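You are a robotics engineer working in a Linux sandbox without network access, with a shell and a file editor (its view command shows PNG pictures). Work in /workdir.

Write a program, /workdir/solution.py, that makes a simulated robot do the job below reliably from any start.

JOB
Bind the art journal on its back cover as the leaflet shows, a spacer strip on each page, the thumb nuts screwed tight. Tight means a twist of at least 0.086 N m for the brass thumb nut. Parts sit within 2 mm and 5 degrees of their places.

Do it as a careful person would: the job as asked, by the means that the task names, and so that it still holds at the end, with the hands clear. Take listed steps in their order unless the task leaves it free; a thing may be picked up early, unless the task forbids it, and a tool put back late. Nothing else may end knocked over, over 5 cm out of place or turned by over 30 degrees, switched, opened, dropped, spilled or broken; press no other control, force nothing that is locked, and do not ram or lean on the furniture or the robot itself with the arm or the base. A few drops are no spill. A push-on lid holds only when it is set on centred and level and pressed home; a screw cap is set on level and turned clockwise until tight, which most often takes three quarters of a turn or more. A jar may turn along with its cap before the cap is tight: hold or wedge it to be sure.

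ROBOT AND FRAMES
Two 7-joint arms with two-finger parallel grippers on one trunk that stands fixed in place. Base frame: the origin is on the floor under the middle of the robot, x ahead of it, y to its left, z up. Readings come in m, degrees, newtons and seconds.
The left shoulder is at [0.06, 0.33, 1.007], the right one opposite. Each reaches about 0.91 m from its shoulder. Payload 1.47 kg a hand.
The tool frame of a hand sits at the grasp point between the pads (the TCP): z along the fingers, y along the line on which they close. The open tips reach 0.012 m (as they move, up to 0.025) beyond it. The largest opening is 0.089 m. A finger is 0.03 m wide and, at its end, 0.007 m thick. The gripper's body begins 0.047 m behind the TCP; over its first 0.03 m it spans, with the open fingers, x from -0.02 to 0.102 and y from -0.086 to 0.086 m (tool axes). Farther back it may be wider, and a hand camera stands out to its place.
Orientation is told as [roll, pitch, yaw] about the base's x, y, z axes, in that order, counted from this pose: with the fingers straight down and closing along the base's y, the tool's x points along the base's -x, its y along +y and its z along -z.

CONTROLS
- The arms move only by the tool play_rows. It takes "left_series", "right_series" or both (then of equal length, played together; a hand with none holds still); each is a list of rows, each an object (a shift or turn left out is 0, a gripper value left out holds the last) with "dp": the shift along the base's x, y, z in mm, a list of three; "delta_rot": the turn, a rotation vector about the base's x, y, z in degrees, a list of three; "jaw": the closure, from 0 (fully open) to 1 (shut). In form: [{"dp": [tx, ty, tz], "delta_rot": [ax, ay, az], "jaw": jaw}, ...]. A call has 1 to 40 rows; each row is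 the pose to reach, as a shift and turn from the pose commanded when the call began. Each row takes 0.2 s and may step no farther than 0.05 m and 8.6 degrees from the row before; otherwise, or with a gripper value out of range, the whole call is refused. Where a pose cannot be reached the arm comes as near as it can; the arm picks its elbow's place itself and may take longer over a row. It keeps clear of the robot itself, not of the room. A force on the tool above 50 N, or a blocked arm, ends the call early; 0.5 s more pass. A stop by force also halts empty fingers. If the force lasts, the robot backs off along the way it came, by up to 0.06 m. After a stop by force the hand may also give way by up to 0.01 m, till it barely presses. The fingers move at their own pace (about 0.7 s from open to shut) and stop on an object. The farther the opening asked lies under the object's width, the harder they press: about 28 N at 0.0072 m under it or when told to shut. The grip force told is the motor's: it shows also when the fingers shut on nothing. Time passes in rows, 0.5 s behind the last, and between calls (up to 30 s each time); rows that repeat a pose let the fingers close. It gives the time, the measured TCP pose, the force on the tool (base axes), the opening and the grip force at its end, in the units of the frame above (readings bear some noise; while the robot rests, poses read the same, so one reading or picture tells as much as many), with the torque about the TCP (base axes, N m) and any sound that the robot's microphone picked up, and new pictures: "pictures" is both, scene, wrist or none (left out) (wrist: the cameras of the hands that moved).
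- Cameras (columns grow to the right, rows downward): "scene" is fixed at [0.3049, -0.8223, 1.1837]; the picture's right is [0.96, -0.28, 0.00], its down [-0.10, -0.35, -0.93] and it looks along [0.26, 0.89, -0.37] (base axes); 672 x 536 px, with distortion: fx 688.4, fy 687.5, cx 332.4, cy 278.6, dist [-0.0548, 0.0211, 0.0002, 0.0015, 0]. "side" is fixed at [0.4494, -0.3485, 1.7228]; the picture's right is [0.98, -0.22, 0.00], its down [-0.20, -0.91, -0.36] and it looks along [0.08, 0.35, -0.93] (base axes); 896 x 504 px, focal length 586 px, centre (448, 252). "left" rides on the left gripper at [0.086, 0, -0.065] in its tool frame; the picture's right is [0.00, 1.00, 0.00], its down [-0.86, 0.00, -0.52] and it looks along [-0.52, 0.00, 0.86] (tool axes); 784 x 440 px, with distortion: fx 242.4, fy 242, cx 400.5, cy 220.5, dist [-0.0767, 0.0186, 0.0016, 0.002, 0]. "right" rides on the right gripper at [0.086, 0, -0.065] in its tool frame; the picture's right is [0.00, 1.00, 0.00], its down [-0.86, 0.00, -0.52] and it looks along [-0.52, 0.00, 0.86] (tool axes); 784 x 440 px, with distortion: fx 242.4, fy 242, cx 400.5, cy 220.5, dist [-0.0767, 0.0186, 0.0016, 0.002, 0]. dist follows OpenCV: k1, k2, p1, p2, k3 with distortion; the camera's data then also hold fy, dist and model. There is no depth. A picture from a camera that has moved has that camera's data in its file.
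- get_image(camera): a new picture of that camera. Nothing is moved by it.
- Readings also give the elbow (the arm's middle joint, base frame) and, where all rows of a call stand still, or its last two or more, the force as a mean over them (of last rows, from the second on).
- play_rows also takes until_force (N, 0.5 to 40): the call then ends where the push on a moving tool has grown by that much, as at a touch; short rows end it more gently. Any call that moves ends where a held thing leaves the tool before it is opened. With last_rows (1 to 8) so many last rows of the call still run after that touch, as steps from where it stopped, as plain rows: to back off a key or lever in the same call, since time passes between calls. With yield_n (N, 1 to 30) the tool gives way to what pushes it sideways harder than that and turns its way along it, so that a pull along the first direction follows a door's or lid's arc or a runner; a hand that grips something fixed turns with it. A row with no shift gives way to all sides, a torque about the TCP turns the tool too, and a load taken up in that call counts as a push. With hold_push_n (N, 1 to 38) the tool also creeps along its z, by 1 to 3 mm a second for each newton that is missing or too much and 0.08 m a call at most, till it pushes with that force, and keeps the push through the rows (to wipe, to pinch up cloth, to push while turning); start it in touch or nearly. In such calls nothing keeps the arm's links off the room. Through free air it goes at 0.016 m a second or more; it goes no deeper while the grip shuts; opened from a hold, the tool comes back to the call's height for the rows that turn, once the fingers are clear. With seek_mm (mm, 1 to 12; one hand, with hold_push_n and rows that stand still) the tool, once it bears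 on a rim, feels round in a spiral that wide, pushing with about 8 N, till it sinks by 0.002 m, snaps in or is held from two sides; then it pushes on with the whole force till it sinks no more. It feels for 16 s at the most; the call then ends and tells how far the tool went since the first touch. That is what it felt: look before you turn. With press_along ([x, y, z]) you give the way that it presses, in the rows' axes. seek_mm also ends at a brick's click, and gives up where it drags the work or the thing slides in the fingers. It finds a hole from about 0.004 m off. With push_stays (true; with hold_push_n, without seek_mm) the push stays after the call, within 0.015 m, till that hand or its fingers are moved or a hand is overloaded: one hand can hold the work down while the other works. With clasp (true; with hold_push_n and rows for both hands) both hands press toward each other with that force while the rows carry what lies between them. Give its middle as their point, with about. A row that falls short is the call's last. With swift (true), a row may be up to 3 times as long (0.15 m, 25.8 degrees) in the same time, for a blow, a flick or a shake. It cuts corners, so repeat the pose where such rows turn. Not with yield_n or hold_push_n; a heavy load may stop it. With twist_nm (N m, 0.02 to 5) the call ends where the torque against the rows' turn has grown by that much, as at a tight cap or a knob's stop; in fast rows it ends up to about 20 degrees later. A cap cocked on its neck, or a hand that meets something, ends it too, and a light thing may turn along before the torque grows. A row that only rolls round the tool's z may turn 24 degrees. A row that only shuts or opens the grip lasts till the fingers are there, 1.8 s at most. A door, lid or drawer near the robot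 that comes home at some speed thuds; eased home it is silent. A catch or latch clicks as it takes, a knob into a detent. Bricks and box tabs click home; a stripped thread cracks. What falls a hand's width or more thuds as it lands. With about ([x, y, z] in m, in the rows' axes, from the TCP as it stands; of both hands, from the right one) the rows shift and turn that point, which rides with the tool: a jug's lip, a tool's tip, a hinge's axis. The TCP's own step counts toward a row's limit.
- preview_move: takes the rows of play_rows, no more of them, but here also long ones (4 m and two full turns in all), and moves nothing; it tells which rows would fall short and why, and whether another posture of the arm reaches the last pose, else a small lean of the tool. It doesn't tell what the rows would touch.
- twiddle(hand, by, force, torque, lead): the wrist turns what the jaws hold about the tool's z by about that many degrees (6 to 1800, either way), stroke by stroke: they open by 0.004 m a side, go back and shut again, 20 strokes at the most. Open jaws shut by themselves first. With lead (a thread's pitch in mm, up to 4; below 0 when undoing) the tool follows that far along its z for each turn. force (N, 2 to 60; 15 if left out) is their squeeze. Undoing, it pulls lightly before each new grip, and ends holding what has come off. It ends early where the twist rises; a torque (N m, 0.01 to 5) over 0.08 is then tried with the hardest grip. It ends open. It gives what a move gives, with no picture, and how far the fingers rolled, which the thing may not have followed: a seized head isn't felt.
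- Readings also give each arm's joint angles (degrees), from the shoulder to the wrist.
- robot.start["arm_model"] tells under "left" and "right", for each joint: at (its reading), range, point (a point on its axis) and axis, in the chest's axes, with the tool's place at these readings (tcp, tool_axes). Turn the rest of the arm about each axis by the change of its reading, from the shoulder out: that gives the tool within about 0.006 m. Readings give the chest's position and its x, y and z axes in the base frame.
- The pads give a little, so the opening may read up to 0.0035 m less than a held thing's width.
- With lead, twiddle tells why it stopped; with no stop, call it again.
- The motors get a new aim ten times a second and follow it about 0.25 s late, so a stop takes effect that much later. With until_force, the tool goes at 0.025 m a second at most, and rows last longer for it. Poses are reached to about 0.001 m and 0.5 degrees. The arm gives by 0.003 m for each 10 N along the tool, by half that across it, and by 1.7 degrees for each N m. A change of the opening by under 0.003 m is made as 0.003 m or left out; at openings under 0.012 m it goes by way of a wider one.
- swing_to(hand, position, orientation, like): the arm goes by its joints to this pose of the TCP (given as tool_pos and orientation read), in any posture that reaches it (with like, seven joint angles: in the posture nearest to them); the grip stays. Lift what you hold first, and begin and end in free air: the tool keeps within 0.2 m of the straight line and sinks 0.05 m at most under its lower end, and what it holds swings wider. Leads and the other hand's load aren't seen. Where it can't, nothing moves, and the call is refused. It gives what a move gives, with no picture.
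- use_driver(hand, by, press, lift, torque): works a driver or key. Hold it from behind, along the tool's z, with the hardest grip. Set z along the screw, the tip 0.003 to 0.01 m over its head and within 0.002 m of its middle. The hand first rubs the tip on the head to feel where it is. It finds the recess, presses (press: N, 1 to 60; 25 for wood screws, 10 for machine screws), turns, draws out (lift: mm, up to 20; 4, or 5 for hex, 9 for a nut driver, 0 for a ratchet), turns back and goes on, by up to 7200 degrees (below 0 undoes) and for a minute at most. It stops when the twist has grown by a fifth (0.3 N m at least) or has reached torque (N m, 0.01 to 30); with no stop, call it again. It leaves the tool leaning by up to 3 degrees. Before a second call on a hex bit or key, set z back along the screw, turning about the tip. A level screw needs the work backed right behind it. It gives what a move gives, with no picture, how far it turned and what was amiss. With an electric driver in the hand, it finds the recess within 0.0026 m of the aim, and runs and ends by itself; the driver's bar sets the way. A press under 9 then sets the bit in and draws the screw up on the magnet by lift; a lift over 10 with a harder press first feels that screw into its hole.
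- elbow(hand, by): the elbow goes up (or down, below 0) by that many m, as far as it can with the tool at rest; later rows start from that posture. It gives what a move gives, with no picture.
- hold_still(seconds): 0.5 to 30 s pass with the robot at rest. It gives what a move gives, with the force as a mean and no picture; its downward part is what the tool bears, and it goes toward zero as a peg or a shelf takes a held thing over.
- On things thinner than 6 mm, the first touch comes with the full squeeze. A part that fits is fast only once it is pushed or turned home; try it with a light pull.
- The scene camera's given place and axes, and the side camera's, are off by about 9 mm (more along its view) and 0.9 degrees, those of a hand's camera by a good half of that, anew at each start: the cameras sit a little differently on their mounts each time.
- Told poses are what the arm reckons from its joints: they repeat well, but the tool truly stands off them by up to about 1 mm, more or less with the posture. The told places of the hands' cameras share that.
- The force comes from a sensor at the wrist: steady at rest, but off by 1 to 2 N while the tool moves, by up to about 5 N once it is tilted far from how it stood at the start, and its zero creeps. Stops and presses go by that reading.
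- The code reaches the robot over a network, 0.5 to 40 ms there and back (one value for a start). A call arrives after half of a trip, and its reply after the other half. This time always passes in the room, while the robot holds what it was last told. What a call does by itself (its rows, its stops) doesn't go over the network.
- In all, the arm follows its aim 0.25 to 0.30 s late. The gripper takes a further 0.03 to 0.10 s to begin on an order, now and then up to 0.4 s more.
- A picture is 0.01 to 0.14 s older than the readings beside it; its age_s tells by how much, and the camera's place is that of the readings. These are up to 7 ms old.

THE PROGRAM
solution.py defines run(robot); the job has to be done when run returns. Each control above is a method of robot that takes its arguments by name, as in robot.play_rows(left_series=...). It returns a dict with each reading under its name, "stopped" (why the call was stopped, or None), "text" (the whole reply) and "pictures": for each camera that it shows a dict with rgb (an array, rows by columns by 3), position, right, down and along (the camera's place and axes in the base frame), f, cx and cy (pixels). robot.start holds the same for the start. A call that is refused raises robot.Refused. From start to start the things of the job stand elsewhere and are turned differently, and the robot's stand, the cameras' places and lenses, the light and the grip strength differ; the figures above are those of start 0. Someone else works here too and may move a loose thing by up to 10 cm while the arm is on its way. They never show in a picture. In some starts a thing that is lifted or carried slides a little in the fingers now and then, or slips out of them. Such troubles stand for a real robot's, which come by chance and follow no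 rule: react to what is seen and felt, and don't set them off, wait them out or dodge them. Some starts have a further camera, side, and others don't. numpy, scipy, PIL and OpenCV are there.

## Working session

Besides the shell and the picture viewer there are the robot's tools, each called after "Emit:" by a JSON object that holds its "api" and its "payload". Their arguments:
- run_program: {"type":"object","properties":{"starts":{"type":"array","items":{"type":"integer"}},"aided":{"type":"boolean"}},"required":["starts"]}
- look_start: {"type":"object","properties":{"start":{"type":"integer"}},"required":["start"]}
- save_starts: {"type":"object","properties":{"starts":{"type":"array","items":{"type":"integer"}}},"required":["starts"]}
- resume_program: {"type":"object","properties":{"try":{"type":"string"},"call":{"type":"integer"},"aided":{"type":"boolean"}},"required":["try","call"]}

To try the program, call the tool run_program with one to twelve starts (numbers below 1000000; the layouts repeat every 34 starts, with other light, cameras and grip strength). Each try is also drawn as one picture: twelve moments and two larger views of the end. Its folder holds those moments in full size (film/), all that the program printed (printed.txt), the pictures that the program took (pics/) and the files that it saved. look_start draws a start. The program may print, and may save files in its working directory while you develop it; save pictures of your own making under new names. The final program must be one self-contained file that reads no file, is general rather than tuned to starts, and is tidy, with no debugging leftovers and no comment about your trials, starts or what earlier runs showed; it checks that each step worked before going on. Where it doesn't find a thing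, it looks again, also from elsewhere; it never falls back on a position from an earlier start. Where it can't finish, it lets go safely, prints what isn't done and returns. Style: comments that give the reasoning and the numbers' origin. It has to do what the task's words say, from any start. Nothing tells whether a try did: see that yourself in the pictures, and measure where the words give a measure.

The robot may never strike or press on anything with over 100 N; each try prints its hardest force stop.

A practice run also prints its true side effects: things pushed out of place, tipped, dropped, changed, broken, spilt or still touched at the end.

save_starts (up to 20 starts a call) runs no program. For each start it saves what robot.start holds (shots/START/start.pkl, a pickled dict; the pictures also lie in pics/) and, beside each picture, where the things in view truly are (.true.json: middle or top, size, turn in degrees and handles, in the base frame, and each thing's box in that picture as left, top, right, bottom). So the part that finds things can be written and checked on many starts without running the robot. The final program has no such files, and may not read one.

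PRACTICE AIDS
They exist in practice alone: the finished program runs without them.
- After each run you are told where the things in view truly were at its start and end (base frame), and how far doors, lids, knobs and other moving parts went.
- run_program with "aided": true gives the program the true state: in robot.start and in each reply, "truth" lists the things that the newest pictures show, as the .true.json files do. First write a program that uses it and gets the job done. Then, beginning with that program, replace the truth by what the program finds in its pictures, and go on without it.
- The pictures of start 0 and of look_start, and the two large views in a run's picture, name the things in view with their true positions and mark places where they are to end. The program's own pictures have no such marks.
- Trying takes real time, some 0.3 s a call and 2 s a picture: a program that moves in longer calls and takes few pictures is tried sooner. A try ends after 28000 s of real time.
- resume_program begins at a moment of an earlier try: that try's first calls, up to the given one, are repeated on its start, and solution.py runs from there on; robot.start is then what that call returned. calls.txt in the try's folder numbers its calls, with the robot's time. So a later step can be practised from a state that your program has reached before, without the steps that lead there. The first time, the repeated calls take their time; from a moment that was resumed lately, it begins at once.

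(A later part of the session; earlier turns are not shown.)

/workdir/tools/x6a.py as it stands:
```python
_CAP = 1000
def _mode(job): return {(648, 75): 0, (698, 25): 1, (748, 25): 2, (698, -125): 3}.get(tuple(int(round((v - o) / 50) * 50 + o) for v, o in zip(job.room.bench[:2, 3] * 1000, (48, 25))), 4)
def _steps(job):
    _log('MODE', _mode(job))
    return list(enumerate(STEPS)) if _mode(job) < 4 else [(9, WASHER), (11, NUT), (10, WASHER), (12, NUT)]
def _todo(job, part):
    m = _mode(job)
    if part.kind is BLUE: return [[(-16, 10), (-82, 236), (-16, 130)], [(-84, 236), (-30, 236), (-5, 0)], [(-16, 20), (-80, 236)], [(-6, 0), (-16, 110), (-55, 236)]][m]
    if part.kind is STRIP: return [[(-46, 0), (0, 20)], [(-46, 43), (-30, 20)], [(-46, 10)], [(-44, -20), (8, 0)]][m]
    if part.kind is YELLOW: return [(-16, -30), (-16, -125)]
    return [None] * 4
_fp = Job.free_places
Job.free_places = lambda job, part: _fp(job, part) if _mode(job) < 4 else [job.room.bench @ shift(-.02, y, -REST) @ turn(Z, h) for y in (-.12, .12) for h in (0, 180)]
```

```bash
cd /workdir; cat src/job.py | tail -n +331; python3 tools/build.py --dev tools/x6.py tools/x6a.py
```

```text
    def offer(self, part, grasp):
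        """Hold the part over the posts and see how it lies in the fingers. Returns the hand's pose with it seated."""
        hand, seat = self.hand, grasp.seat @ turn(Z, grasp.facing)
        self.carry(part, seat @ invert(self.hold))
        view = hand.look()
        if not hand.holds(part.kind):
            raise Setback(f"the {part.kind.name} slipped from the fingers")
        self.hold = invert(hand.measured) @ see_held(view, grasp.grip, hand.measured @ self.hold).pose
        if hand.spare_reach(seat @ invert(self.hold)) < 0.002:
            raise Setback(f"the {part.kind.name} has slid in the fingers so that the arm falls short")
        return seat @ invert(self.hold)

    def thread(self, part, grasp):
        """Lower a sheet or a washer over the posts and let go of it on the stack."""
        hand, kind = self.hand, part.kind
        tips, shoulders = self.stack[0].pose[2, 3] - grasp.seat[2, 3] + np.array([POST_TOP, SHOULDER])
        seated = self.offer(part, grasp)
        # The fingertips reach below the part and land first; it slides the rest of the way by its own weight.
        landed = grasp.seat[2, 3] - apply(seated, hand_points(kind.width))[:, 2].min()
        for aside in PECKS:
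            goal = shift(*aside, 0) @ seated
            hand.move(shift(0, 0, tips + 0.003) @ goal, step=0.01)
            height = hand.sink(goal)
            if not hand.holds(kind):
                raise Setback(f"the {kind.name} slipped from the fingers")
            if height < (tips + max(shoulders, landed)) / 2:
                break
        else:
            raise Setback(f"the {kind.name} did not go over the posts")
        # A sheet has to get past the shoulders, where its holes have 0.5 mm of play, and on until a finger
        # is on the page beneath or on its collage: let go higher up, a page tips and jams.
        enough = min(landed + ART + 0.0025, max(shoulders - 0.0022, landed * (kind is STRIP) + 0.001))
        for _ in range(3):
            if height > enough and hand.holds(kind) and not kind.round:
                height = hand.seek(goal)
        part.pose, part.lost = grasp.seat, not hand.holds(kind)
        self.let_go(kind.width + 0.012)

    def press_spine(self, sheet):
        """Press a sheet that hangs on the posts down onto the stack, with the fingertips between its holes."""
        hand, kind = self.hand, sheet.kind
        goal = choose_stance(hand, self.room, sheet.pose @ shift(0, kind.spine, kind.thick - 0.003), (0, 180))
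        self.travel(goal, 0.002)
        self.book_seen_by = None
        hand.move(shift(0, 0, self.room.level + POST_TOP + 0.012 - sheet.pose[2, 3]) @ goal, step=0.01)
        height = hand.sink(goal)
        for _ in range(4):
            if height > 0.0055:
                height = hand.seek(goal)
        hand.rise(0.005, opening=0.012)
        if height > 0.0055:
            sheet.lost = True
            raise Setback(f"the {kind.name} does not go down the posts")

    def press_home(self, washer):
        """A washer is let go above the post's shoulder and may hang on it, 2.3 mm too high. Feel its
        top against the cover with the fingertips astride the post, and rub it down if it does."""
        hand = self.hand
        goal = choose_stance(hand, self.room, shift(0, 0, -0.005) @ washer.pose, range(-180, 180, 15))
        self.travel(goal, WASHER.width + 0.012)
        hand.move(shift(0, 0, 0.013) @ goal, step=0.01)
        cover = hand.sink(goal)
        hand.rise(0.009)
        hand.set_jaws(0.010)
        height = hand.rub_down(goal, cover + WASHER.thick + 0.001) - cover
        if not WASHER.thick / 2 < height < WASHER.thick + 0.001:
            washer.lost = True
            raise Setback("the washer does not lie on the cover")

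    def set_on(self, nut, grasp):
        """Set a nut on its post and start it on its thread."""
        hand = self.hand
        tips = self.stack[0].pose[2, 3] + POST_TOP - grasp.seat[2, 3]
        for _ in range(3):
            seated = self.offer(nut, grasp)
            sunk = shift(0, 0, tips - NUT_SINKS - 0.003) @ seated
            # The hole is out of sight, so it is felt: the nut sinks lower there than with its rim on the tip.
            on_rim = shift(0.0055 * seated[:3, 1]) @ sunk
            hand.move(shift(0, 0, NUT_SINKS + 0.006) @ on_rim, step=0.01)
            rim = hand.sink(on_rim)
            hand.rise(0.003)
            hand.move(shift(0, 0, rim + 0.003) @ sunk)
            height = hand.rub_down(sunk, rim - NUT_SINKS / 2)
            if not hand.holds(NUT):
                raise Setback("the nut slipped from the fingers")
            if height < rim - NUT_SINKS / 2:
                axis = level(hand.measured @ self.hold)
                hand.play(stroke(axis, invert(axis) @ hand.aim, 60, press=0.001))
                nut.pose, nut.lost = shift(*axis[:2, 3], grasp.seat[2, 3]), False
                return self.let_go(NUT.width + 0.010)
        raise Setback("the nut did not go onto its post")

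    def tighten(self, nut):
        """Turn a nut down in strokes. It has come down when the twist stops a stroke, and then a slow turn twice over."""
        hand = self.hand
        grip, start, sweep = choose_stroke(hand, self.room, nut.pose)
        axis = shift(0, 0, 0.002) @ nut.pose   # halfway down its thread
        first = axis @ turn(Z, start) @ grip.pose
        self.travel(first, NUT.width + 0.010)
        nut.lost = True
        if hand.move(first, step=0.004, until_force=5):
            raise Setback("the fingers met something beside the nut")

        def turned():
            return max(bearing_and_lean(first)[0] - hand.bearing, 0.0)

        stops = 0
        for _ in range(0, 9 * 360, sweep):   # the thread has six turns
            if not hand.grip(NUT):
                hand.set_jaws(NUT.width + 0.010)
                raise Setback("the nut is not on its post")
            while stops < 3 and turned() < sweep - 16:
                grip = invert(axis) @ hand.aim
                poses = stroke(axis, grip, 16, step=2, press=0) if stops else stroke(axis, grip, sweep - turned())
                stops = stops + 1 if hand.play(poses, twist_nm=SNUG) else 0
            if stops == 3:
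                hand.play(stroke(axis, invert(axis) @ hand.aim, 16, step=2, press=0), twist_nm=TIGHT)
            hand.set_jaws(NUT.width + 0.010)
            if stops == 3:
                nut.lost = False
                return
            hand.play(stroke(axis, invert(axis) @ first, turned(), press=0)[-2::-1] + [first])
        raise Setback("the nut does not get tight")

    def add(self, kind, post):
        """Put a part of this kind on the stack: the one that is nearest to the hand at work."""
        part = min((part for part in self.loose if part.kind is kind),
                   key=lambda part: np.linalg.norm(part.pose[:3, 3] - (self.hand or self.hands[0]).shoulder))
        for _ in range(16):
            try:
                self.place(part, post)
                self.loose.remove(part)
                self.stack.append(part)
                return
            except (Setback, self.robot.Refused) as setback:
                print(f"Setback: {setback}")
                self.empty_hand(part)
        raise Setback(f"the {kind.name} could not be put on")

    def place(self, part, post):
        kind = part.kind
        if part.lost:
            self.find(part)
        seat = self.seat(kind, post)
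        if is_threaded(kind, part.pose, seat):
            part.pose = shift(*part.pose[:2, 3], seat[2, 3]) if kind.round else seat
            if not kind.round:
                self.press_spine(part)
        else:
            self.bring(part, post)
            if not (kind.round or part.lost):
                self.travel(self.hand.aim, WIDEST)
                self.stack.append(part)
                part.lost = not self.see_book()
                self.stack.pop()
        if part.lost:
            raise Setback(f"the {kind.name} does not show flat on the book")
        if kind.round:
            (self.tighten if kind is NUT else self.press_home)(part)

    def empty_hand(self, part):
        """After a setback: lay down what is still held, and open the jaws."""
        hand = self.hand
        if self.hold is not None:
            hand.rest()   # the fingers may still be on their way
            if hand.read("gripper_width") > hand.opening + 0.002:
                try:
                    return self.lay_down(part)
                except Setback as setback:
                    print(f"Setback: {setback}")
            self.let_go(part.kind.width + APPROACH)


def run(robot):
    job, done = Job(robot), 0
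    try:
        job.survey()
        for kind in STEPS:
            job.add(kind, POSTS[done % 2] if kind.round else 0.0)
            done += 1
        print("The journal is bound.")
    except (Setback, robot.Refused) as trouble:
        print(f"Not done, since {trouble}. Still to be put on: {', '.join(kind.name for kind in STEPS[done:])}.")
    try:
        job.park()
    except (Setback, robot.Refused) as trouble:
        print(f"The hand is not back in its place, since {trouble}.")
1745 lines
```

Emit:
{"api": "run_program", "payload": {"starts": [56,50,45,39,36,51], "aided": true}}

```text
start 56: the program ran to its end; ended at 828 s after 441 calls; force stops 0; side effects: none; picture: runs/018_start56/film.png
truly, at the start (base frame, m): blue page middle [0.542, 0.311, 0.76], turned -90.0 degrees; spacer strip middle [0.528, 0.151, 0.758], turned -90.0 degrees; yellow page middle [0.626, -0.161, 0.76], turned -90.0 degrees; spacer strip middle [0.528, -0.001, 0.758], turned -90.0 degrees; green page middle [0.71, 0.311, 0.76], turned -90.0 degrees; spacer strip middle [0.572, 0.151, 0.758], turned -90.0 degrees; pink page middle [0.626, 0.311, 0.76], turned -90.0 degrees; spacer strip middle [0.572, -0.001, 0.758], turned -90.0 degrees; front cover middle [0.71, -0.161, 0.758], turned -90.0 degrees; cream washer middle [0.542, -0.13, 0.758], turned -90.0 degrees; cream washer middle [0.542, -0.19, 0.758], turned -90.0 degrees; brass thumb nut middle [0.611, 0.184, 0.755], turned -21.0 degrees; brass thumb nut middle [0.723, -0.01, 0.755], turned -10.0 degrees; letter y block middle [0.591, -0.303, 0.762], turned -90.0 degrees; letter k block middle [0.591, -0.351, 0.762], turned -90.0 degrees; letter e block middle [0.646, -0.303, 0.762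], turned -90.0 degrees
truly, at the end (base frame, m): blue page middle [0.649, 0.075, 0.763], turned -90.0 degrees; spacer strip middle [0.603, 0.032, 0.75], turned -91.0 degrees; yellow page middle [0.626, -0.161, 0.76], turned -90.0 degrees; spacer strip middle [0.528, -0.001, 0.758], turned -90.0 degrees; green page middle [0.71, 0.311, 0.76], turned -90.0 degrees; spacer strip middle [0.572, 0.151, 0.758], turned -90.0 degrees; pink page middle [0.626, 0.311, 0.76], turned -90.0 degrees; spacer strip middle [0.57, -0.001, 0.758], turned -90.0 degrees; front cover middle [0.71, -0.161, 0.758], turned -90.0 degrees; cream washer middle [0.542, -0.13, 0.758], turned -90.0 degrees; cream washer middle [0.542, -0.19, 0.758], turned -90.0 degrees; brass thumb nut middle [0.611, 0.184, 0.755], turned -21.0 degrees; brass thumb nut middle [0.723, -0.01, 0.755], turned -9.0 degrees; letter u block middle [0.591, -0.399, 0.762], turned -90.0 degrees; type holder middle [0.631, -0.555, 0.761], turned -90.0 degrees; letter k block middle [0.591, -0.351, 0.762], turned -90.0 degrees

start 50: the program ran to its end; ended at 1000 s after 562 calls; force stops 0; side effects: aj yellow is still touched; picture: runs/018_start50/film.png
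truly, at the start (base frame, m): blue page middle [0.592, 0.261, 0.76], turned -90.0 degrees; spacer strip middle [0.578, 0.101, 0.758], turned -90.0 degrees; yellow page middle [0.676, -0.211, 0.76], turned -90.0 degrees; spacer strip middle [0.578, -0.051, 0.758], turned -90.0 degrees; green page middle [0.76, 0.261, 0.76], turned -90.0 degrees; spacer strip middle [0.622, 0.101, 0.758], turned -90.0 degrees; pink page middle [0.676, 0.261, 0.76], turned -90.0 degrees; spacer strip middle [0.622, -0.051, 0.758], turned -90.0 degrees; front cover middle [0.76, -0.211, 0.758], turned -90.0 degrees; cream washer middle [0.592, -0.18, 0.758], turned -90.0 degrees; cream washer middle [0.592, -0.24, 0.758], turned -90.0 degrees; brass thumb nut middle [0.734, -0.069, 0.755], turned 151.0 degrees; brass thumb nut middle [0.585, -0.31, 0.746], turned 88.0 degrees; letter y block middle [0.641, -0.353, 0.762], turned -90.0 degrees; letter k block middle [0.641, -0.401, 0.762], turned -90.0 degrees; binding board middle [0.676, 0.025, 0.75], turned -90.0 degrees
truly, at the end (base frame, m): blue page middle [0.697, 0.024, 0.763], turned -90.0 degrees; spacer strip middle [0.716, 0.023, 0.764], turned 90.0 degrees; yellow page middle [0.697, 0.024, 0.821], turned -90.0 degrees; spacer strip middle [0.577, -0.053, 0.758], turned -90.0 degrees; green page middle [0.759, 0.259, 0.76], turned -90.0 degrees; spacer strip middle [0.6, 0.112, 0.75], turned -96.0 degrees; pink page middle [0.67, 0.259, 0.76], turned -90.0 degrees; spacer strip middle [0.602, -0.063, 0.75], turned -84.0 degrees; front cover middle [0.759, -0.213, 0.758], turned -90.0 degrees; cream washer middle [0.591, -0.182, 0.758], turned -90.0 degrees; cream washer middle [0.591, -0.242, 0.758], turned -90.0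 degrees; brass thumb nut middle [0.733, -0.071, 0.755], turned 151.0 degrees; brass thumb nut middle [0.585, -0.31, 0.746], turned 88.0 degrees; back cover middle [0.697, 0.023, 0.776], turned -90.0 degrees; binding board middle [0.675, 0.023, 0.75], turned -90.0 degrees; journal leaflet middle [0.869, 0.025, 0.883], turned -90.0 degrees
time up

start 45: the program ran to its end; ended at 1001 s after 531 calls; force stops 0; side effects: none; picture: runs/018_start45/film.png
truly, at the start (base frame, m): blue page middle [0.642, 0.261, 0.76], turned -90.0 degrees; spacer strip middle [0.628, 0.101, 0.758], turned -90.0 degrees; yellow page middle [0.726, -0.211, 0.76], turned -90.0 degrees; spacer strip middle [0.628, -0.051, 0.758], turned -90.0 degrees; green page middle [0.81, 0.261, 0.76], turned -90.0 degrees; spacer strip middle [0.672, 0.101, 0.758], turned -90.0 degrees; pink page middle [0.726, 0.261, 0.76], turned -90.0 degrees; spacer strip middle [0.672, -0.051, 0.758], turned -90.0 degrees; front cover middle [0.81, -0.211, 0.758], turned -90.0 degrees; cream washer middle [0.642, -0.18, 0.758], turned -90.0 degrees; cream washer middle [0.642, -0.24, 0.758], turned -90.0 degrees; brass thumb nut middle [0.627, -0.147, 0.755], turned -18.0 degrees; brass thumb nut middle [0.704, 0.146, 0.755], turned -48.0 degrees; binding board middle [0.726, 0.025, 0.75], turned -90.0 degrees; back cover middle [0.748, 0.025, 0.776], turned -90.0 degrees; letter y block middle [0.691, -0.353, 0.762], turned -90.0 degrees
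truly, at the end (base frame, m): blue page middle [0.749, 0.026, 0.763], turned -90.0 degrees; spacer strip middle [0.768, 0.026, 0.764], turned -90.0 degrees; yellow page middle [0.749, 0.026, 0.768], turned -90.0 degrees; spacer strip middle [0.629, -0.05, 0.758], turned -90.0 degrees; green page middle [0.812, 0.261, 0.76], turned -90.0 degrees; spacer strip middle [0.702, 0.04, 0.75], turned -89.0 degrees; pink page middle [0.736, 0.262, 0.76], turned -102.0 degrees; spacer strip middle [0.67, -0.05, 0.758], turned -88.0 degrees; front cover middle [0.81, -0.211, 0.758], turned -90.0 degrees; cream washer middle [0.642, -0.179, 0.758], turned -90.0 degrees; cream washer middle [0.642, -0.239, 0.758], turned -90.0 degrees; brass thumb nut middle [0.628, -0.146, 0.755], turned -19.0 degrees; brass thumb nut middle [0.706, 0.147, 0.755], turned -48.0 degrees; back cover middle [0.749, 0.025, 0.776], turned -90.0 degrees; binding board middle [0.727, 0.026, 0.75], turned -90.0 degrees; journal leaflet middle [0.919, 0.025, 0.883], turned -90.0 degrees
time up

start 39: the program ran to its end; ended at 1001 s after 666 calls; force stops 0; side effects: none; picture: runs/018_start39/film.png
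truly, at the start (base frame, m): blue page middle [0.592, 0.111, 0.76], turned -90.0 degrees; spacer strip middle [0.578, -0.049, 0.758], turned -90.0 degrees; yellow page middle [0.676, -0.361, 0.76], turned -90.0 degrees; spacer strip middle [0.578, -0.201, 0.758], turned -90.0 degrees; green page middle [0.76, 0.111, 0.76], turned -90.0 degrees; spacer strip middle [0.622, -0.049, 0.758], turned -90.0 degrees; pink page middle [0.676, 0.111, 0.76], turned -90.0 degrees; spacer strip middle [0.622, -0.201, 0.758], turned -90.0 degrees; front cover middle [0.76, -0.361, 0.758], turned -90.0 degrees; cream washer middle [0.592, -0.33, 0.758], turned -90.0 degrees; cream washer middle [0.592, -0.39, 0.758], turned -90.0 degrees; brass thumb nut middle [0.547, -0.154, 0.746], turned -91.0 degrees; brass thumb nut middle [0.769, -0.147, 0.755], turned -82.0 degrees; letter y block middle [0.641, -0.503, 0.762], turned -90.0 degrees; letter e block middle [0.696, -0.503, 0.762], turned -90.0 degrees; letter k block middle [0.641, -0.551, 0.762], turned -90.0 degrees
truly, at the end (base frame, m): blue page middle [0.665, -0.135, 0.777], turned -92.0 degrees; spacer strip middle [0.578, -0.049, 0.758], turned -90.0 degrees; yellow page middle [0.676, -0.361, 0.76], turned -90.0 degrees; spacer strip middle [0.577, -0.201, 0.758], turned -89.0 degrees; green page middle [0.76, 0.111, 0.76], turned -90.0 degrees; spacer strip middle [0.622, -0.049, 0.758], turned -90.0 degrees; pink page middle [0.676, 0.111, 0.76], turned -90.0 degrees; spacer strip middle [0.604, -0.203, 0.755], turned -77.0 degrees; front cover middle [0.76, -0.361, 0.758], turned -90.0 degrees; cream washer middle [0.592, -0.33, 0.758], turned -90.0 degrees; cream washer middle [0.592, -0.39, 0.758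], turned -90.0 degrees; brass thumb nut middle [0.547, -0.154, 0.746], turned -91.0 degrees; brass thumb nut middle [0.769, -0.147, 0.755], turned -82.0 degrees; back cover middle [0.698, -0.125, 0.776], turned -90.0 degrees; binding board middle [0.676, -0.125, 0.75], turned -90.0 degrees; letter y block middle [0.641, -0.503, 0.762], turned -90.0 degrees
time up

start 36: the program ran to its end; ended at 854 s after 525 calls; force stops 0; side effects: none; picture: runs/018_start36/film.png
truly, at the start (base frame, m): blue page middle [0.542, 0.261, 0.76], turned -90.0 degrees; spacer strip middle [0.528, 0.101, 0.758], turned -90.0 degrees; yellow page middle [0.626, -0.211, 0.76], turned -90.0 degrees; spacer strip middle [0.528, -0.051, 0.758], turned -90.0 degrees; green page middle [0.71, 0.261, 0.76], turned -90.0 degrees; spacer strip middle [0.572, 0.101, 0.758], turned -90.0 degrees; pink page middle [0.626, 0.261, 0.76], turned -90.0 degrees; spacer strip middle [0.572, -0.051, 0.758], turned -90.0 degrees; front cover middle [0.71, -0.211, 0.758], turned -90.0 degrees; cream washer middle [0.542, -0.18, 0.758], turned -90.0 degrees; cream washer middle [0.542, -0.24, 0.758], turned -90.0 degrees; brass thumb nut middle [0.686, 0.139, 0.755], turned -41.0 degrees; brass thumb nut middle [0.799, -0.252, 0.746], turned -128.0 degrees; binding board middle [0.626, 0.025, 0.75], turned -90.0 degrees; back cover middle [0.648, 0.025, 0.776], turned -90.0 degrees
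truly, at the end (base frame, m): blue page middle [0.542, 0.261, 0.76], turned -90.0 degrees; spacer strip middle [0.527, 0.102, 0.758], turned -90.0 degrees; yellow page middle [0.572, -0.199, 0.756], turned -86.0 degrees; spacer strip middle [0.525, -0.05, 0.758], turned -90.0 degrees; green page middle [0.71, 0.26, 0.76], turned -90.0 degrees; spacer strip middle [0.571, 0.101, 0.758], turned -90.0 degrees; pink page middle [0.626, 0.261, 0.76], turned -90.0 degrees; spacer strip middle [0.57, -0.051, 0.758], turned -90.0 degrees; front cover middle [0.708, -0.213, 0.758], turned -84.0 degrees; cream washer middle [0.665, -0.017, 0.761], turned -79.0 degrees; cream washer middle [0.546, -0.237, 0.758], turned -86.0 degrees; brass thumb nut middle [0.685, 0.138, 0.755], turned -41.0 degrees; brass thumb nut middle [0.665, -0.017, 0.798], turned -25.0 degrees; letter u block middle [0.591, -0.449, 0.762], turned -90.0 degrees; letter k block middle [0.591, -0.401, 0.762], turned -90.0 degrees; letter s block middle [0.646, -0.449, 0.762], turned -90.0 degrees

start 51: the program ran to its end; ended at 637 s after 370 calls; force stops 0; side effects: none; picture: runs/018_start51/film.png
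truly, at the start (base frame, m): blue page middle [0.592, 0.161, 0.76], turned -90.0 degrees; spacer strip middle [0.578, 0.001, 0.758], turned -90.0 degrees; yellow page middle [0.676, -0.311, 0.76], turned -90.0 degrees; spacer strip middle [0.578, -0.151, 0.758], turned -90.0 degrees; green page middle [0.76, 0.161, 0.76], turned -90.0 degrees; spacer strip middle [0.622, 0.001, 0.758], turned -90.0 degrees; pink page middle [0.676, 0.161, 0.76], turned -90.0 degrees; spacer strip middle [0.622, -0.151, 0.758], turned -90.0 degrees; front cover middle [0.76, -0.311, 0.758], turned -90.0 degrees; cream washer middle [0.592, -0.28, 0.758], turned -90.0 degrees; cream washer middle [0.592, -0.34, 0.758], turned -90.0 degrees; brass thumb nut middle [0.672, -0.163, 0.755], turned -124.0 degrees; brass thumb nut middle [0.838, -0.35, 0.746], turned 172.0 degrees; letter u block middle [0.641, -0.549, 0.762], turned -90.0 degrees; letter k block middle [0.641, -0.501, 0.762], turned -90.0 degrees
truly, at the end (base frame, m): blue page middle [0.592, 0.162, 0.76], turned -90.0 degrees; spacer strip middle [0.578, 0.002, 0.758], turned -90.0 degrees; yellow page middle [0.691, -0.186, 0.759], turned -2.0 degrees; spacer strip middle [0.577, -0.15, 0.758], turned -90.0 degrees; green page middle [0.76, 0.161, 0.76], turned -90.0 degrees; spacer strip middle [0.622, 0.002, 0.758], turned -90.0 degrees; pink page middle [0.676, 0.162, 0.76], turned -90.0 degrees; spacer strip middle [0.621, -0.15, 0.758], turned -90.0 degrees; front cover middle [0.759, -0.31, 0.758], turned -90.0 degrees; cream washer middle [0.7, -0.145, 0.75], turned 93.0 degrees; cream washer middle [0.599, -0.338, 0.758], turned -87.0 degrees; brass thumb nut middle [0.672, -0.162, 0.755], turned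 -124.0 degrees; brass thumb nut middle [0.838, -0.35, 0.746], turned 172.0 degrees; letter k block middle [0.641, -0.501, 0.762], turned -90.0 degrees; letter y block middle [0.641, -0.453, 0.762], turned -90.0 degrees; letter u block middle [0.641, -0.549, 0.762], turned -90.0 degrees
```

```bash
cd /workdir; cat tools/ev.py | head -40; python3 tools/ev.py 018s56; python3 tools/ev.py 018s39
```

```text
"""ev.py 016s5 [from-part-index to-index]: one line per attempt"""
import sys,re,glob
d=glob.glob('/workdir/runs/'+sys.argv[1].replace('s','_start'))[0];L=open(d+'/log.txt').read().split('\n');B=None;line='';pic=0;out=[];n=0
lo,hi=(int(sys.argv[2]),int(sys.argv[3])) if len(sys.argv)>2 else (0,99)
SH={'was not gripped':'NOGRIP','met something':'MET','cannot be reached':'NOREACH','not where it was':'NOTTHERE','lies otherwise':'OTHERWISE','cannot be found':'NOTFOUND','left the':'SLIP','held thing':'SLIP','slipped':'SLIP','not show flat':'NOTFLAT','not go over':'NOPOSTS','brought':'NOTYET','not go down':'NODOWN','not lie on':'WASHERBAD'}
for l in L:
    m=re.match(r'  #\d+ pic (\d+)',l)
    if m: pic=int(m.group(1))
    m=re.search(r'book True \((\S+) (\S+)',l)
    if m and B is None: B=float(m.group(1)),float(m.group(2))
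    if l.startswith('DROP'): line+='\n    DROP'+','.join(l.split()[-2:])
    elif 'ASTRAY' in l:
        m=re.search(r'\((\S+) (\S+) (\S+)\) yaw (\S+) tip \((\S+) (\S+)\)(?: TRUE \((\S+) (\S+)\) z \((\S+) (\S+)\) yaw (\S+) tilt (\S+))?',l)
        if not m: line+=' [none]'
        else:
            g=m.groups();line+=' [p%d %.0f %.0f z%.0f t%.0f,%.0f'%(pic,float(g[0])-B[0],float(g[1])-B[1],float(g[2])-700,float(g[4]),float(g[5]))
            if g[6]:
                e=((float(g[0])-float(g[6]))**2+(float(g[1])-float(g[7]))**2)**.5;line+=' T%s%s-%s t%s'%('ERR%.0f '%e if e>2.5 else '',g[8][1:],g[9][1:],g[11])
            line+=']'
    elif l.startswith('=='):
        m=re.search(r'(left|right) roll (\S+) pitch (\S+) off (\S+)',l)
        if m: line+=' %s%s%s'%(m.group(1)[0].upper(),m.group(2),'' if m.group(3) in('0','-0') else 'p'+m.group(3))
        elif not line.endswith('-'): line+=' -'
    elif 'LAID' in l: line+=' LAID'+'?'*('True' in l)
    elif 'SLIDE' in l: line+=' SLIDE'+l.split('SLIDE ')[1].split(' cpu')[0].replace(' ',',')
    elif 'SEEK' in l: line+=' sk'
    elif 'PRESSED' in l: line+=' PRESSED'
    elif 'book False' in l: line+=' bookX'
    elif 'SETBACK' in l and 'dropped' not in l and 'slid clear' not in l: line+=' '+next((v for k,v in SH.items() if k in l),l[11:60])+';'
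    elif l.startswith(('DONE','GAVE','TIME','END','Traceback')):
        n+=1
        if lo<=n<=hi and line: print(n,l[:11].replace('DONE ','').replace('GAVE UP','XX'),':',line)
        line=''
1 blue p :  L0
    DROP-16,10 [p19 -16 10 z61 t0,2 T60-65 t0] L0p-4 LAID L0
    DROP-82,236 [p28 -79 237 z54 t0,9 T49-64 t10] - SLIDE(-24,-1) [p31 -83 237 z55 t-0,-11 T49-65 t11] - SLIDE(-17,-17) [p34 -85 235 z55 t-0,-12 T49-66 t12] - SLIDE(-17,17) [p37 -87 236 z55 t-0,-12 T49-66 t12] - SLIDE(-4,4) [p40 -87 236 z55 t-0,-12 T49-66 t12] - SLIDE(-1,60) [p43 -86 237 z55 t-0,-11 T49-66 t12] - SLIDE(-1,40) [p46 -89 240 z56 t-2,-10 T49-68 t11] L20 LAID L0
    DROP-16,130 [p55 -9 130 z59 t4,11 T49-74 t12] L4 LAID L0
2 XX spa :  L0
    DROP-46,0 [p69 -47 1 z49 t-0,0 T49-52 t0] - SLIDE(-0,-80) [p72 -48 -4 z49 t0,-0 T49-52 t0] - SLIDE(-1,-60) [p75 -48 -9 z50 t0,0 T49-52 t0] - SLIDE(-8,9) [p78 -47 -7 z49 t0,-0 T49-52 t0] - SLIDE(-9,-8) [p81 -48 -10 z49 t-0,0 T49-52 t0] - SLIDE(-1,-80) [p84 -46 -45 z49 t0,0 T49-52 t0] R0 NOGRIP; [p89 -46 -45 z49 t0,-0 T49-52 t0] R0 NOGRIP; [p94 -46 -45 z49 t-0,0 T49-52 t0] R0 NOGRIP;
1 TIME UP :  R0
    DROP-6,0 [p19 -8 -1 z75 t-0,30 T60-93 t31] - SLIDE(-80,-2) [p22 -8 -1 z75 t0,-30 T60-92 t30] R-4p4 NOGRIP; [p27 -6 -1 z75 t0,31 T59-93 t32] - SLIDE(-57,-56) [p30 -12 -8 z71 t5,29 T50-93 t31] R4 NOGRIP; [none] [none] NOTFOUND; [none] [none] NOTFOUND; [none] [none] NOTFOUND; [none]
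```

```bash
cd /workdir; cat src/plan.py src/room.py
```

```text
# ---------------------------------------------------------------------------------------------
# Choosing a grasp. The pads pinch a part across its width. The far parts lie beyond the reach of
# an upright hand, so the hand may roll about the line on which it closes: the pads then stay flat
# on the part's edges, and the wrist comes some 5 mm nearer to the shoulder for each degree.
# ---------------------------------------------------------------------------------------------
APPROACH = 0.007   # the jaws come down this much wider than the part, which is seen to about 1 mm


class Grip:
    """A way to hold a kind of part: the point `spot` of the pads' lower edge lies under the point
    `offset` of the part's middle line, and the hand is rolled and pitched about it."""

    def __init__(self, kind, roll, spot=0.0, offset=0.0, pitch=0.0):
        self.kind, self.offset = kind, offset
        self.roll = roll
        spot -= 0.0003 * roll   # of a rolled pad, the low end does the holding
        # The pads' lowest corner goes 7.8 mm under the part's top: a slide of 4 mm does not lose it
        # then, and the rests leave that much room. A rolled pad overlaps less, so it gets 1 mm more.
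        corner = (0.015 + np.sign(roll) * spot) * abs(np.sin(np.radians(roll)))
        self.below = -0.002 if kind is NUT else 0.0078 - kind.thick + min(0.00004 * abs(roll), 0.001) - corner
        self.pose = (shift(offset, 0, -self.below) @ turn(X, pitch) @ turn(Y, -roll) @ DOWN
                     @ shift(-spot, 0, -tip_length(kind.width)))
        self.opening = kind.width + APPROACH
        # Where the pads get hold: of a long edge 3 mm from their low corners, of a round part at the spot.
        along = np.clip(-0.012 * np.sign(roll), spot - (kind.length - kind.width) / 2, spot + (kind.length - kind.width) / 2)
        self.holding = np.array([(along, side * kind.width / 2, tip_length(kind.width)) for side in (1, -1)])
        # Leaning counts against a grip, the more so with the camera on the low side.
        self.handicap = max(roll, -1.5 * roll) + 1500 * abs(spot) + 500 * abs(offset) + 10 * abs(pitch)


@cache
def grips(kind, rough):
    """The grips for a kind. To be moved only, a sheet need not be held true: the hand may then take it
    by its very end, and pitch, which adds 4 mm of reach a degree."""
    if kind.round:
        return [Grip(kind, roll, spot) for roll in range(-24, 37, 4) for spot in np.arange(-0.009, 0.013, 0.003)
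                if abs(spot - 0.0003 * roll) < (0.0101 if kind is NUT else 0.0126)]
    offsets = [mm / 1000 for mm in (0, 10, 20, 30) + (45,) * rough if mm == 0 or kind.length > kind.width]
    return [Grip(kind, roll, 0.0, offset, pitch) for roll in range(-12, 45, 4)
            for offset in np.union1d(offsets, np.negative(offsets)) for pitch in (0,) + (-4, 4, -7, 7) * rough]


def is_aslant(kind, pose):
    """Whether a part tilts too much to go over the posts as it is."""
    return tilt(pose) > (12 if kind.round else 3)


def steepness(pose):
    """By how many degrees a sheet rises across its width, toward its spine."""
    return np.degrees(np.arcsin(pose[2, 1]))


def as_gripped(kind, pose):
    """The shape and pose that a part has for the pads. Of a sheet that lies aslant they meet the outermost
    edges, as of a narrower one at the height of its lower edge; a washer they take by its level diameter.
    Friction holds a sheet up to some 20 degrees askew, so the hand follows a steeper one part of the way."""
    if not is_aslant(kind, pose):
        return kind, level(pose)
    along = unit(pose[:3, 2] * (1, 1, 0)) if kind.round else pose[:3, 0]
    across = unit(np.cross(Z, along))
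    frame = shift(apply(pose, kind.thick / 2 * Z))
    frame[:3, :3] = np.transpose([along, across, np.cross(along, across)])
    if kind.round:
        return kind._replace(round=False), frame @ shift(0, 0, -kind.thick / 2)
    frame = frame @ turn(X, np.sign(steepness(pose)) * np.clip(abs(steepness(pose)) - 15, 0, 12))
    _, side, low = apply(invert(frame) @ pose, corners_of(kind.length, kind.width, kind.thick)).min(axis=0)
    return kind._replace(width=round(-2 * side, 3)), frame @ shift(0, 0, low)


def overlap_of(kind, pose, grip, hand_pose):
    """How far the shallower pad reaches under the top of a part at this pose."""
    return kind.thick - apply(invert(pose) @ hand_pose, grip.holding)[:, 2].max()


def strain(hand, pose, room, opening):
    """How awkward it is to work at this pose from above, in degrees of lean; infinite if it cannot be done."""
    points = hand_points(opening)
    spare = hand.spare_reach(room.cruising(pose, points))
    gap = room.sideroom(apply(pose, points)) if spare > 0.003 else 0.0
    if gap < 0.004:
        return np.inf
    twisted = abs(bearing_and_lean(pose)[0] + 90 * hand.side)   # the wrist is at ease with the camera facing inward
    return 6 * ramp(spare, 0.015, 0.003) + 30 * ramp(gap, 0.014, 0.004) + 0.03 * twisted


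Grasp = namedtuple("Grasp", "hand grip facing seat cost")


class Planner:
    """Ways to get at one part among the others. `near` is the hand that is at work."""

    def __init__(self, hands, near, room, parts, part):
        self.hands, self.near, self.room, self.part = hands, near, room, part
        # The things around, grown by how well their places are known, and by a gap that is comfortable.
        self.tight, self.roomy = (room.heights(parts, part, margin) for margin in (0.0015, 0.007))

    def raised(self, heights, pose, grip):
        points = np.vstack([hand_points(grip.opening), hand_points(grip.kind.width)])
        return max(0.0, 0.001 - self.room.headroom(heights, apply(pose, points)))

    def settled(self, grasp):
        """The hand's pose for a grasp, raised as far as the things around need it."""
        pose = as_gripped(self.part.kind, self.part.pose)[1] @ turn(Z, grasp.facing) @ grasp.grip.pose
        return shift(0, 0, self.raised(self.tight, pose, grasp.grip)) @ pose

    def grasp(self, place, seat=None, rough=False):
        """The least awkward way to take the part from a place and to bring it to a seat, or None."""
        part = self.part
        if len(part.missed) > 2 or (abs(steepness(place)) > 30 and not part.kind.round):
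            return None
        kind, lying = as_gripped(part.kind, place)
        facings = range(-180, 180, 15 if kind.round else 180)
        options = []
        for hand, grip in product(self.hands, grips(kind, rough)):
            takes, sets = ({facing: strain(hand, pose @ turn(Z, facing) @ grip.pose, self.room, grip.opening) if pose is not None else 0
                            for facing in facings} for pose in (lying, seat))
            if kind is NUT:   # it has to be turned at once, clockwise
                sets = {facing: max(sets[wrap(facing - by)] for by in range(0, 61, 15)) for facing in facings}
            for facing in facings:
                seated = facing if kind.spine else min(sets, key=sets.get)
                cost = grip.handicap + takes[facing] + sets[seated] + (0 if hand is self.near else 6)
                if np.isfinite(cost):
                    options.append(Grasp(hand, grip, facing, None if seat is None else seat @ turn(Z, seated - facing), cost))
        best = None
        for option in sorted(options, key=lambda option: option.cost):
            if best and option.cost > best.cost:
                break
            pose = lying @ turn(Z, option.facing) @ option.grip.pose
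            needed, wished = (self.raised(heights, pose, option.grip) for heights in (self.tight, self.roomy))
            pose = shift(0, 0, needed) @ pose
            overlap = overlap_of(part.kind, place, option.grip, pose)
            cost = option.cost + 8000 * needed + 2000 * min(wished - needed, 0.006) + 70 * ramp(overlap, 0.002, 0.0)
            cost += 40 * sum(distance(pose, miss) < 0.012 and pose[:3, 1] @ miss[:3, 1] > 0.85 for miss in part.missed)
            if overlap > -0.001 and (not best or cost < best.cost):   # heights are seen to about 1 mm
                best = option._replace(cost=cost)
        return best

    def slide(self):
        """The shift along the ground, of 8 cm at most, that brings the part to where it is taken best."""
        part, room = self.part, self.room
        rim = apply(part.pose, outline(part.kind, -0.003, 200))
        sunk = min(room.headroom(self.tight, rim), 0.0) - 0.001   # what it already lies on is no obstacle
        options = []
        for way in circle(1, 0, 8) @ level(part.pose)[:3, :3].T:
            for mm in range(2, 81, 2):
                by = way * mm / 1000
                ahead, across, _ = apply(invert(room.bench), part.pose[:3, 3] + by)
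                if room.headroom(self.tight, rim + by) < sunk or room.sideroom(rim + by) < min(room.sideroom(rim), 0.005):
                    break
                if mm in (6, 12, 24, 40, 60, 80):
                    grasp = self.grasp(shift(by) @ part.pose)
                    # With no grasp in sight, the nearer to the robot the better; but it is not to leave the board.
                    cost = grasp.cost + 0.3 * mm if grasp else 400 + 500 * ahead - mm
                    cost += 5000 * (max(-0.12 - ahead, 0) + max(abs(across) - 0.29, 0))
                    cost += 150 * sum(np.linalg.norm(part.pose[:3, 3] + by - aim) < 0.012 for aim in part.aimed_at)
                    options.append((cost, by))
        return min(options, key=lambda option: option[0])[1] if options else -0.01 * room.bench[:3, 0]

    def fingertip(self, hand, by):
        """The pose in which a fingertip presses on the part to slide it: on its middle or, if it
        leans on something, near its lower edge, so that the press does not go into that."""
        kind, pose = self.part.kind, self.part.pose
        low = -np.sign(steepness(pose)) * max(kind.width / 2 - 0.012, 0) * ramp(abs(steepness(pose)), 8, 16)
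        spot = shift(apply(pose, np.array([0, low, kind.thick])) - pose[:3, 3]) @ level(pose)

        def hindrance(pose):
            headroom = min(self.room.headroom(self.tight, apply(pose, hand_points(0.004)) + share * by) for share in (0, 0.5, 1))
            return 10000 * max(0.0, 0.001 - headroom) + strain(hand, shift(by) @ pose, self.room, 0.004)

        return choose_stance(hand, self.room, spot, range(-180, 180, 30), hindrance)


def is_threaded(kind, pose, seat):
    """Whether a part seen at this pose has its holes on the posts, at whatever height. The book has 2 mm of play
    and may have been nudged: a flat sheet below the tips would have to be 10 mm off to lie beside a post."""
    holes = np.array([(x, kind.spine, 0) for x in ((0,) if kind.round else POSTS)])
    seen = apply(invert(seat) @ pose, holes)
    low = not (kind.round or is_aslant(kind, pose)) and pose[2, 3] < seat[2, 3] + 0.004
    return np.linalg.norm((seen[:, None] - holes)[..., :2], axis=2).min(axis=1).max() < (0.008 if low else 0.0045)


def choose_stance(hand, room, spot, facings, hindrance=lambda pose: 0):
    """The easiest pose in which the hand has the lowest edge of its fingertips on a spot, given as a level pose."""
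    def cost(stance):
        roll, pose = stance
        effort = abs(roll) + 0.05 * abs(bearing_and_lean(pose)[0] - hand.bearing)
        return effort + strain(hand, pose, room, NUT.width + 0.012) + hindrance(pose)

    return min(((roll, spot @ turn(Z, facing) @ turn(Y, -roll) @ DOWN @ shift(0.013 * np.sign(roll), 0, -tip_length(0.01)))
                for roll in range(-24, 37, 4) for facing in facings), key=cost)[1]


def choose_stroke(hand, room, nut):
    """The grip, the facing and the sweep (degrees) of the longest stroke that can turn a nut on its post."""
    facings = np.arange(-180, 181, 10)
    best = (-np.inf,)
    for roll in range(-24, 25, 4):
        grip = Grip(NUT, roll)
        free = [np.isfinite(strain(hand, nut @ turn(Z, facing) @ grip.pose, room, NUT.width + 0.010)) for facing in facings]
        sweep = 0
        for facing, here, before in zip(facings[1:], free[1:], free):
            sweep = sweep + 10 if here and before else 0
            best = max(best, (min(sweep, 200) - 3 * abs(roll), grip, facing, min(sweep, 200)), key=lambda option: option[0])
    return best[1:]


def stroke(axis, grip, degrees, step=8, press=0.0006):
    """The poses of a hand that turns a nut clockwise. It follows the thread, and `press` m more: 2 N to make it bite."""
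    return [axis @ shift(0, 0, -press - PITCH * by / 360) @ turn(Z, -by) @ grip
            for by in np.linspace(0, degrees, int(np.ceil(degrees / step)) + 1)[1:]]
# ---------------------------------------------------------------------------------------------
# What the hands must keep clear of.
# ---------------------------------------------------------------------------------------------
def body_of(kind):
    """The corners of the space that a part takes up, in its own frame."""
    return corners_of(kind.length, kind.width, kind.thick + (ART if kind is NUT else 0), kind.round)


def fixtures_of(part):
    """The bodies that stay where a part lay: the rests under it, or the back cover's brackets and posts."""
    if part.kind is BACK:
        posts = [corners_of(HOLE, HOLE, POST_TOP, True) + (x, BACK.spine, 0) for x in POSTS]
        return [apply(part.pose, body) for body in posts + [corners_of(0.136, 0.068, 0.006)]]
    if part.kind is NUT:
        return []
    if part.kind is WASHER:   # a pedestal with a pin through the hole
        return [apply(part.home, corners_of(0.012, 0.012, WASHER.thick, True))]
    apart, length, width = (0.054, 0.010, 0.011) if part.kind is STRIP else (0.0305, 0.008, 0.030)
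    return [apply(part.home, corners_of(length, width, 0) + (x, 0, 0)) for x in (-apart, apart)]


class Room:
    """A map of heights round the bench, the leaflet that leans behind it, and the wall behind that."""
    HALF, CELL = np.array([0.40, 0.60]), 0.001

    def __init__(self, views, bench, leaflet):
        self.bench, self.leaflet = bench, leaflet
        self.level = bench[2, 3]
        # The leaflet's top comes no nearer to the wall than this, so the wall is taken to begin there.
        self.wall = (invert(bench) @ leaflet @ shift(0, LEAFLET[1], 0))[0, 3] + 0.04
        (pale,), _ = plan_view(views, [PALE], bench @ shift(0, 0, -REST), self.HALF, 2 * self.CELL)
        pale = cv2.morphologyEx(cv2.resize(pale, None, fx=2, fy=2), cv2.MORPH_OPEN, np.ones((9, 9), np.uint8))
        self.ground = np.where(pale < 0, self.level - REST - BOARD, self.level - REST).astype(np.float32)
        for outline in cv2.findContours((pale > 0).astype(np.uint8), cv2.RETR_EXTERNAL, cv2.CHAIN_APPROX_SIMPLE)[0]:
            board = cv2.boxPoints(cv2.minAreaRect(outline))   # a board goes on under the parts that hide it
            cv2.fillConvexPoly(self.ground, board.round().astype(np.int32), self.level - REST)

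    def cells(self, points):
        cells = np.round((apply(invert(self.bench), points)[:, :2] + self.HALF) / self.CELL)
        return np.clip(cells, 0, 2 * self.HALF / self.CELL).astype(np.int32)

    def heights(self, parts, without, margin):
        """The map with the parts and fixtures on it, all grown sideways by a margin."""
        bodies = [apply(part.pose, body_of(part.kind)) for part in parts if part is not without]
        heights = self.ground.copy()
        for body in sorted(bodies + [b for part in parts for b in fixtures_of(part)], key=lambda b: b[:, 2].max()):
            cv2.fillConvexPoly(heights, cv2.convexHull(self.cells(body)), float(body[:, 2].max()))
        return cv2.dilate(heights, cv2.getStructuringElement(cv2.MORPH_ELLIPSE, [2 * round(margin / self.CELL) + 1] * 2))

    def headroom(self, heights, points):
        return (points[:, 2] - heights[tuple(self.cells(points).T[::-1])]).min()

    def sideroom(self, points):
        """How far the points stay from the wall and from the leaflet, which has its stand behind it."""
        across, up, out = apply(invert(self.leaflet), points).T
        leaflet = np.max([abs(across) - LEAFLET[0] / 2, up - LEAFLET[1], out], axis=0)
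        return min(leaflet.min(), self.wall - apply(invert(self.bench), points)[:, 0].max())

    def cruising(self, pose, points, load=None):
        """The pose, raised until these points of the tool pass over the posts with nuts on them. A round part
        could turn over or roll off if it fell from there, so away from the book it is carried just above the rests."""
        points = apply(pose, points)
        if not (load and load.round):
            return shift(0, 0, max(0.0, self.level + POST_TOP + 0.017 - points[:, 2].min())) @ pose
        apart = (abs(apply(invert(self.bench), points)[:, :2]) - (BACK.width / 2, BACK.length / 2)).max(axis=1)
        floor = self.level + 0.012 + (POST_TOP + 0.005) * ramp(apart, 0.055, 0.015)
        return shift(0, 0, (floor - points[:, 2]).max()) @ pose

    def way(self, hand, goal, points, load):
        """Poses at cruising height from over the hand to over the goal, drawn back from the leaflet if need be.
        A page is carried along the free lane in front of the posts: if it falls there, it lies flat and unharmed."""
        def ahead(pose):
            return (invert(self.bench) @ pose)[0, 3]

        def room(pose):
            return min(0.015, 0.015 + hand.spare_reach(pose), self.sideroom(apply(pose, points)))

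        start, end = ends = self.cruising(hand.aim, points, load), self.cruising(goal, points, load)
        lane = [shift(self.bench[:3, 0] * (-0.016 - ahead(pose))) @ pose for pose in ends]
        back = [shift(self.bench[:3, 0] * min(0.0, -0.05 - ahead(pose))) @ pose for pose in ends]
        in_lane = load is not None and load.width > 0.03 and distance(*ends) > 0.03
        ways = [[self.cruising(pose, points, load) for a, b in zip([start] + stops, stops + [end])
                 for pose in glide(a, b, 0.02 if load else 0.04)]
                for stops in [lane] * int(in_lane) + [[], back[1:], back[:1], back]]
        return max(ways, key=lambda poses: round(min(map(room, poses)), 3))
```

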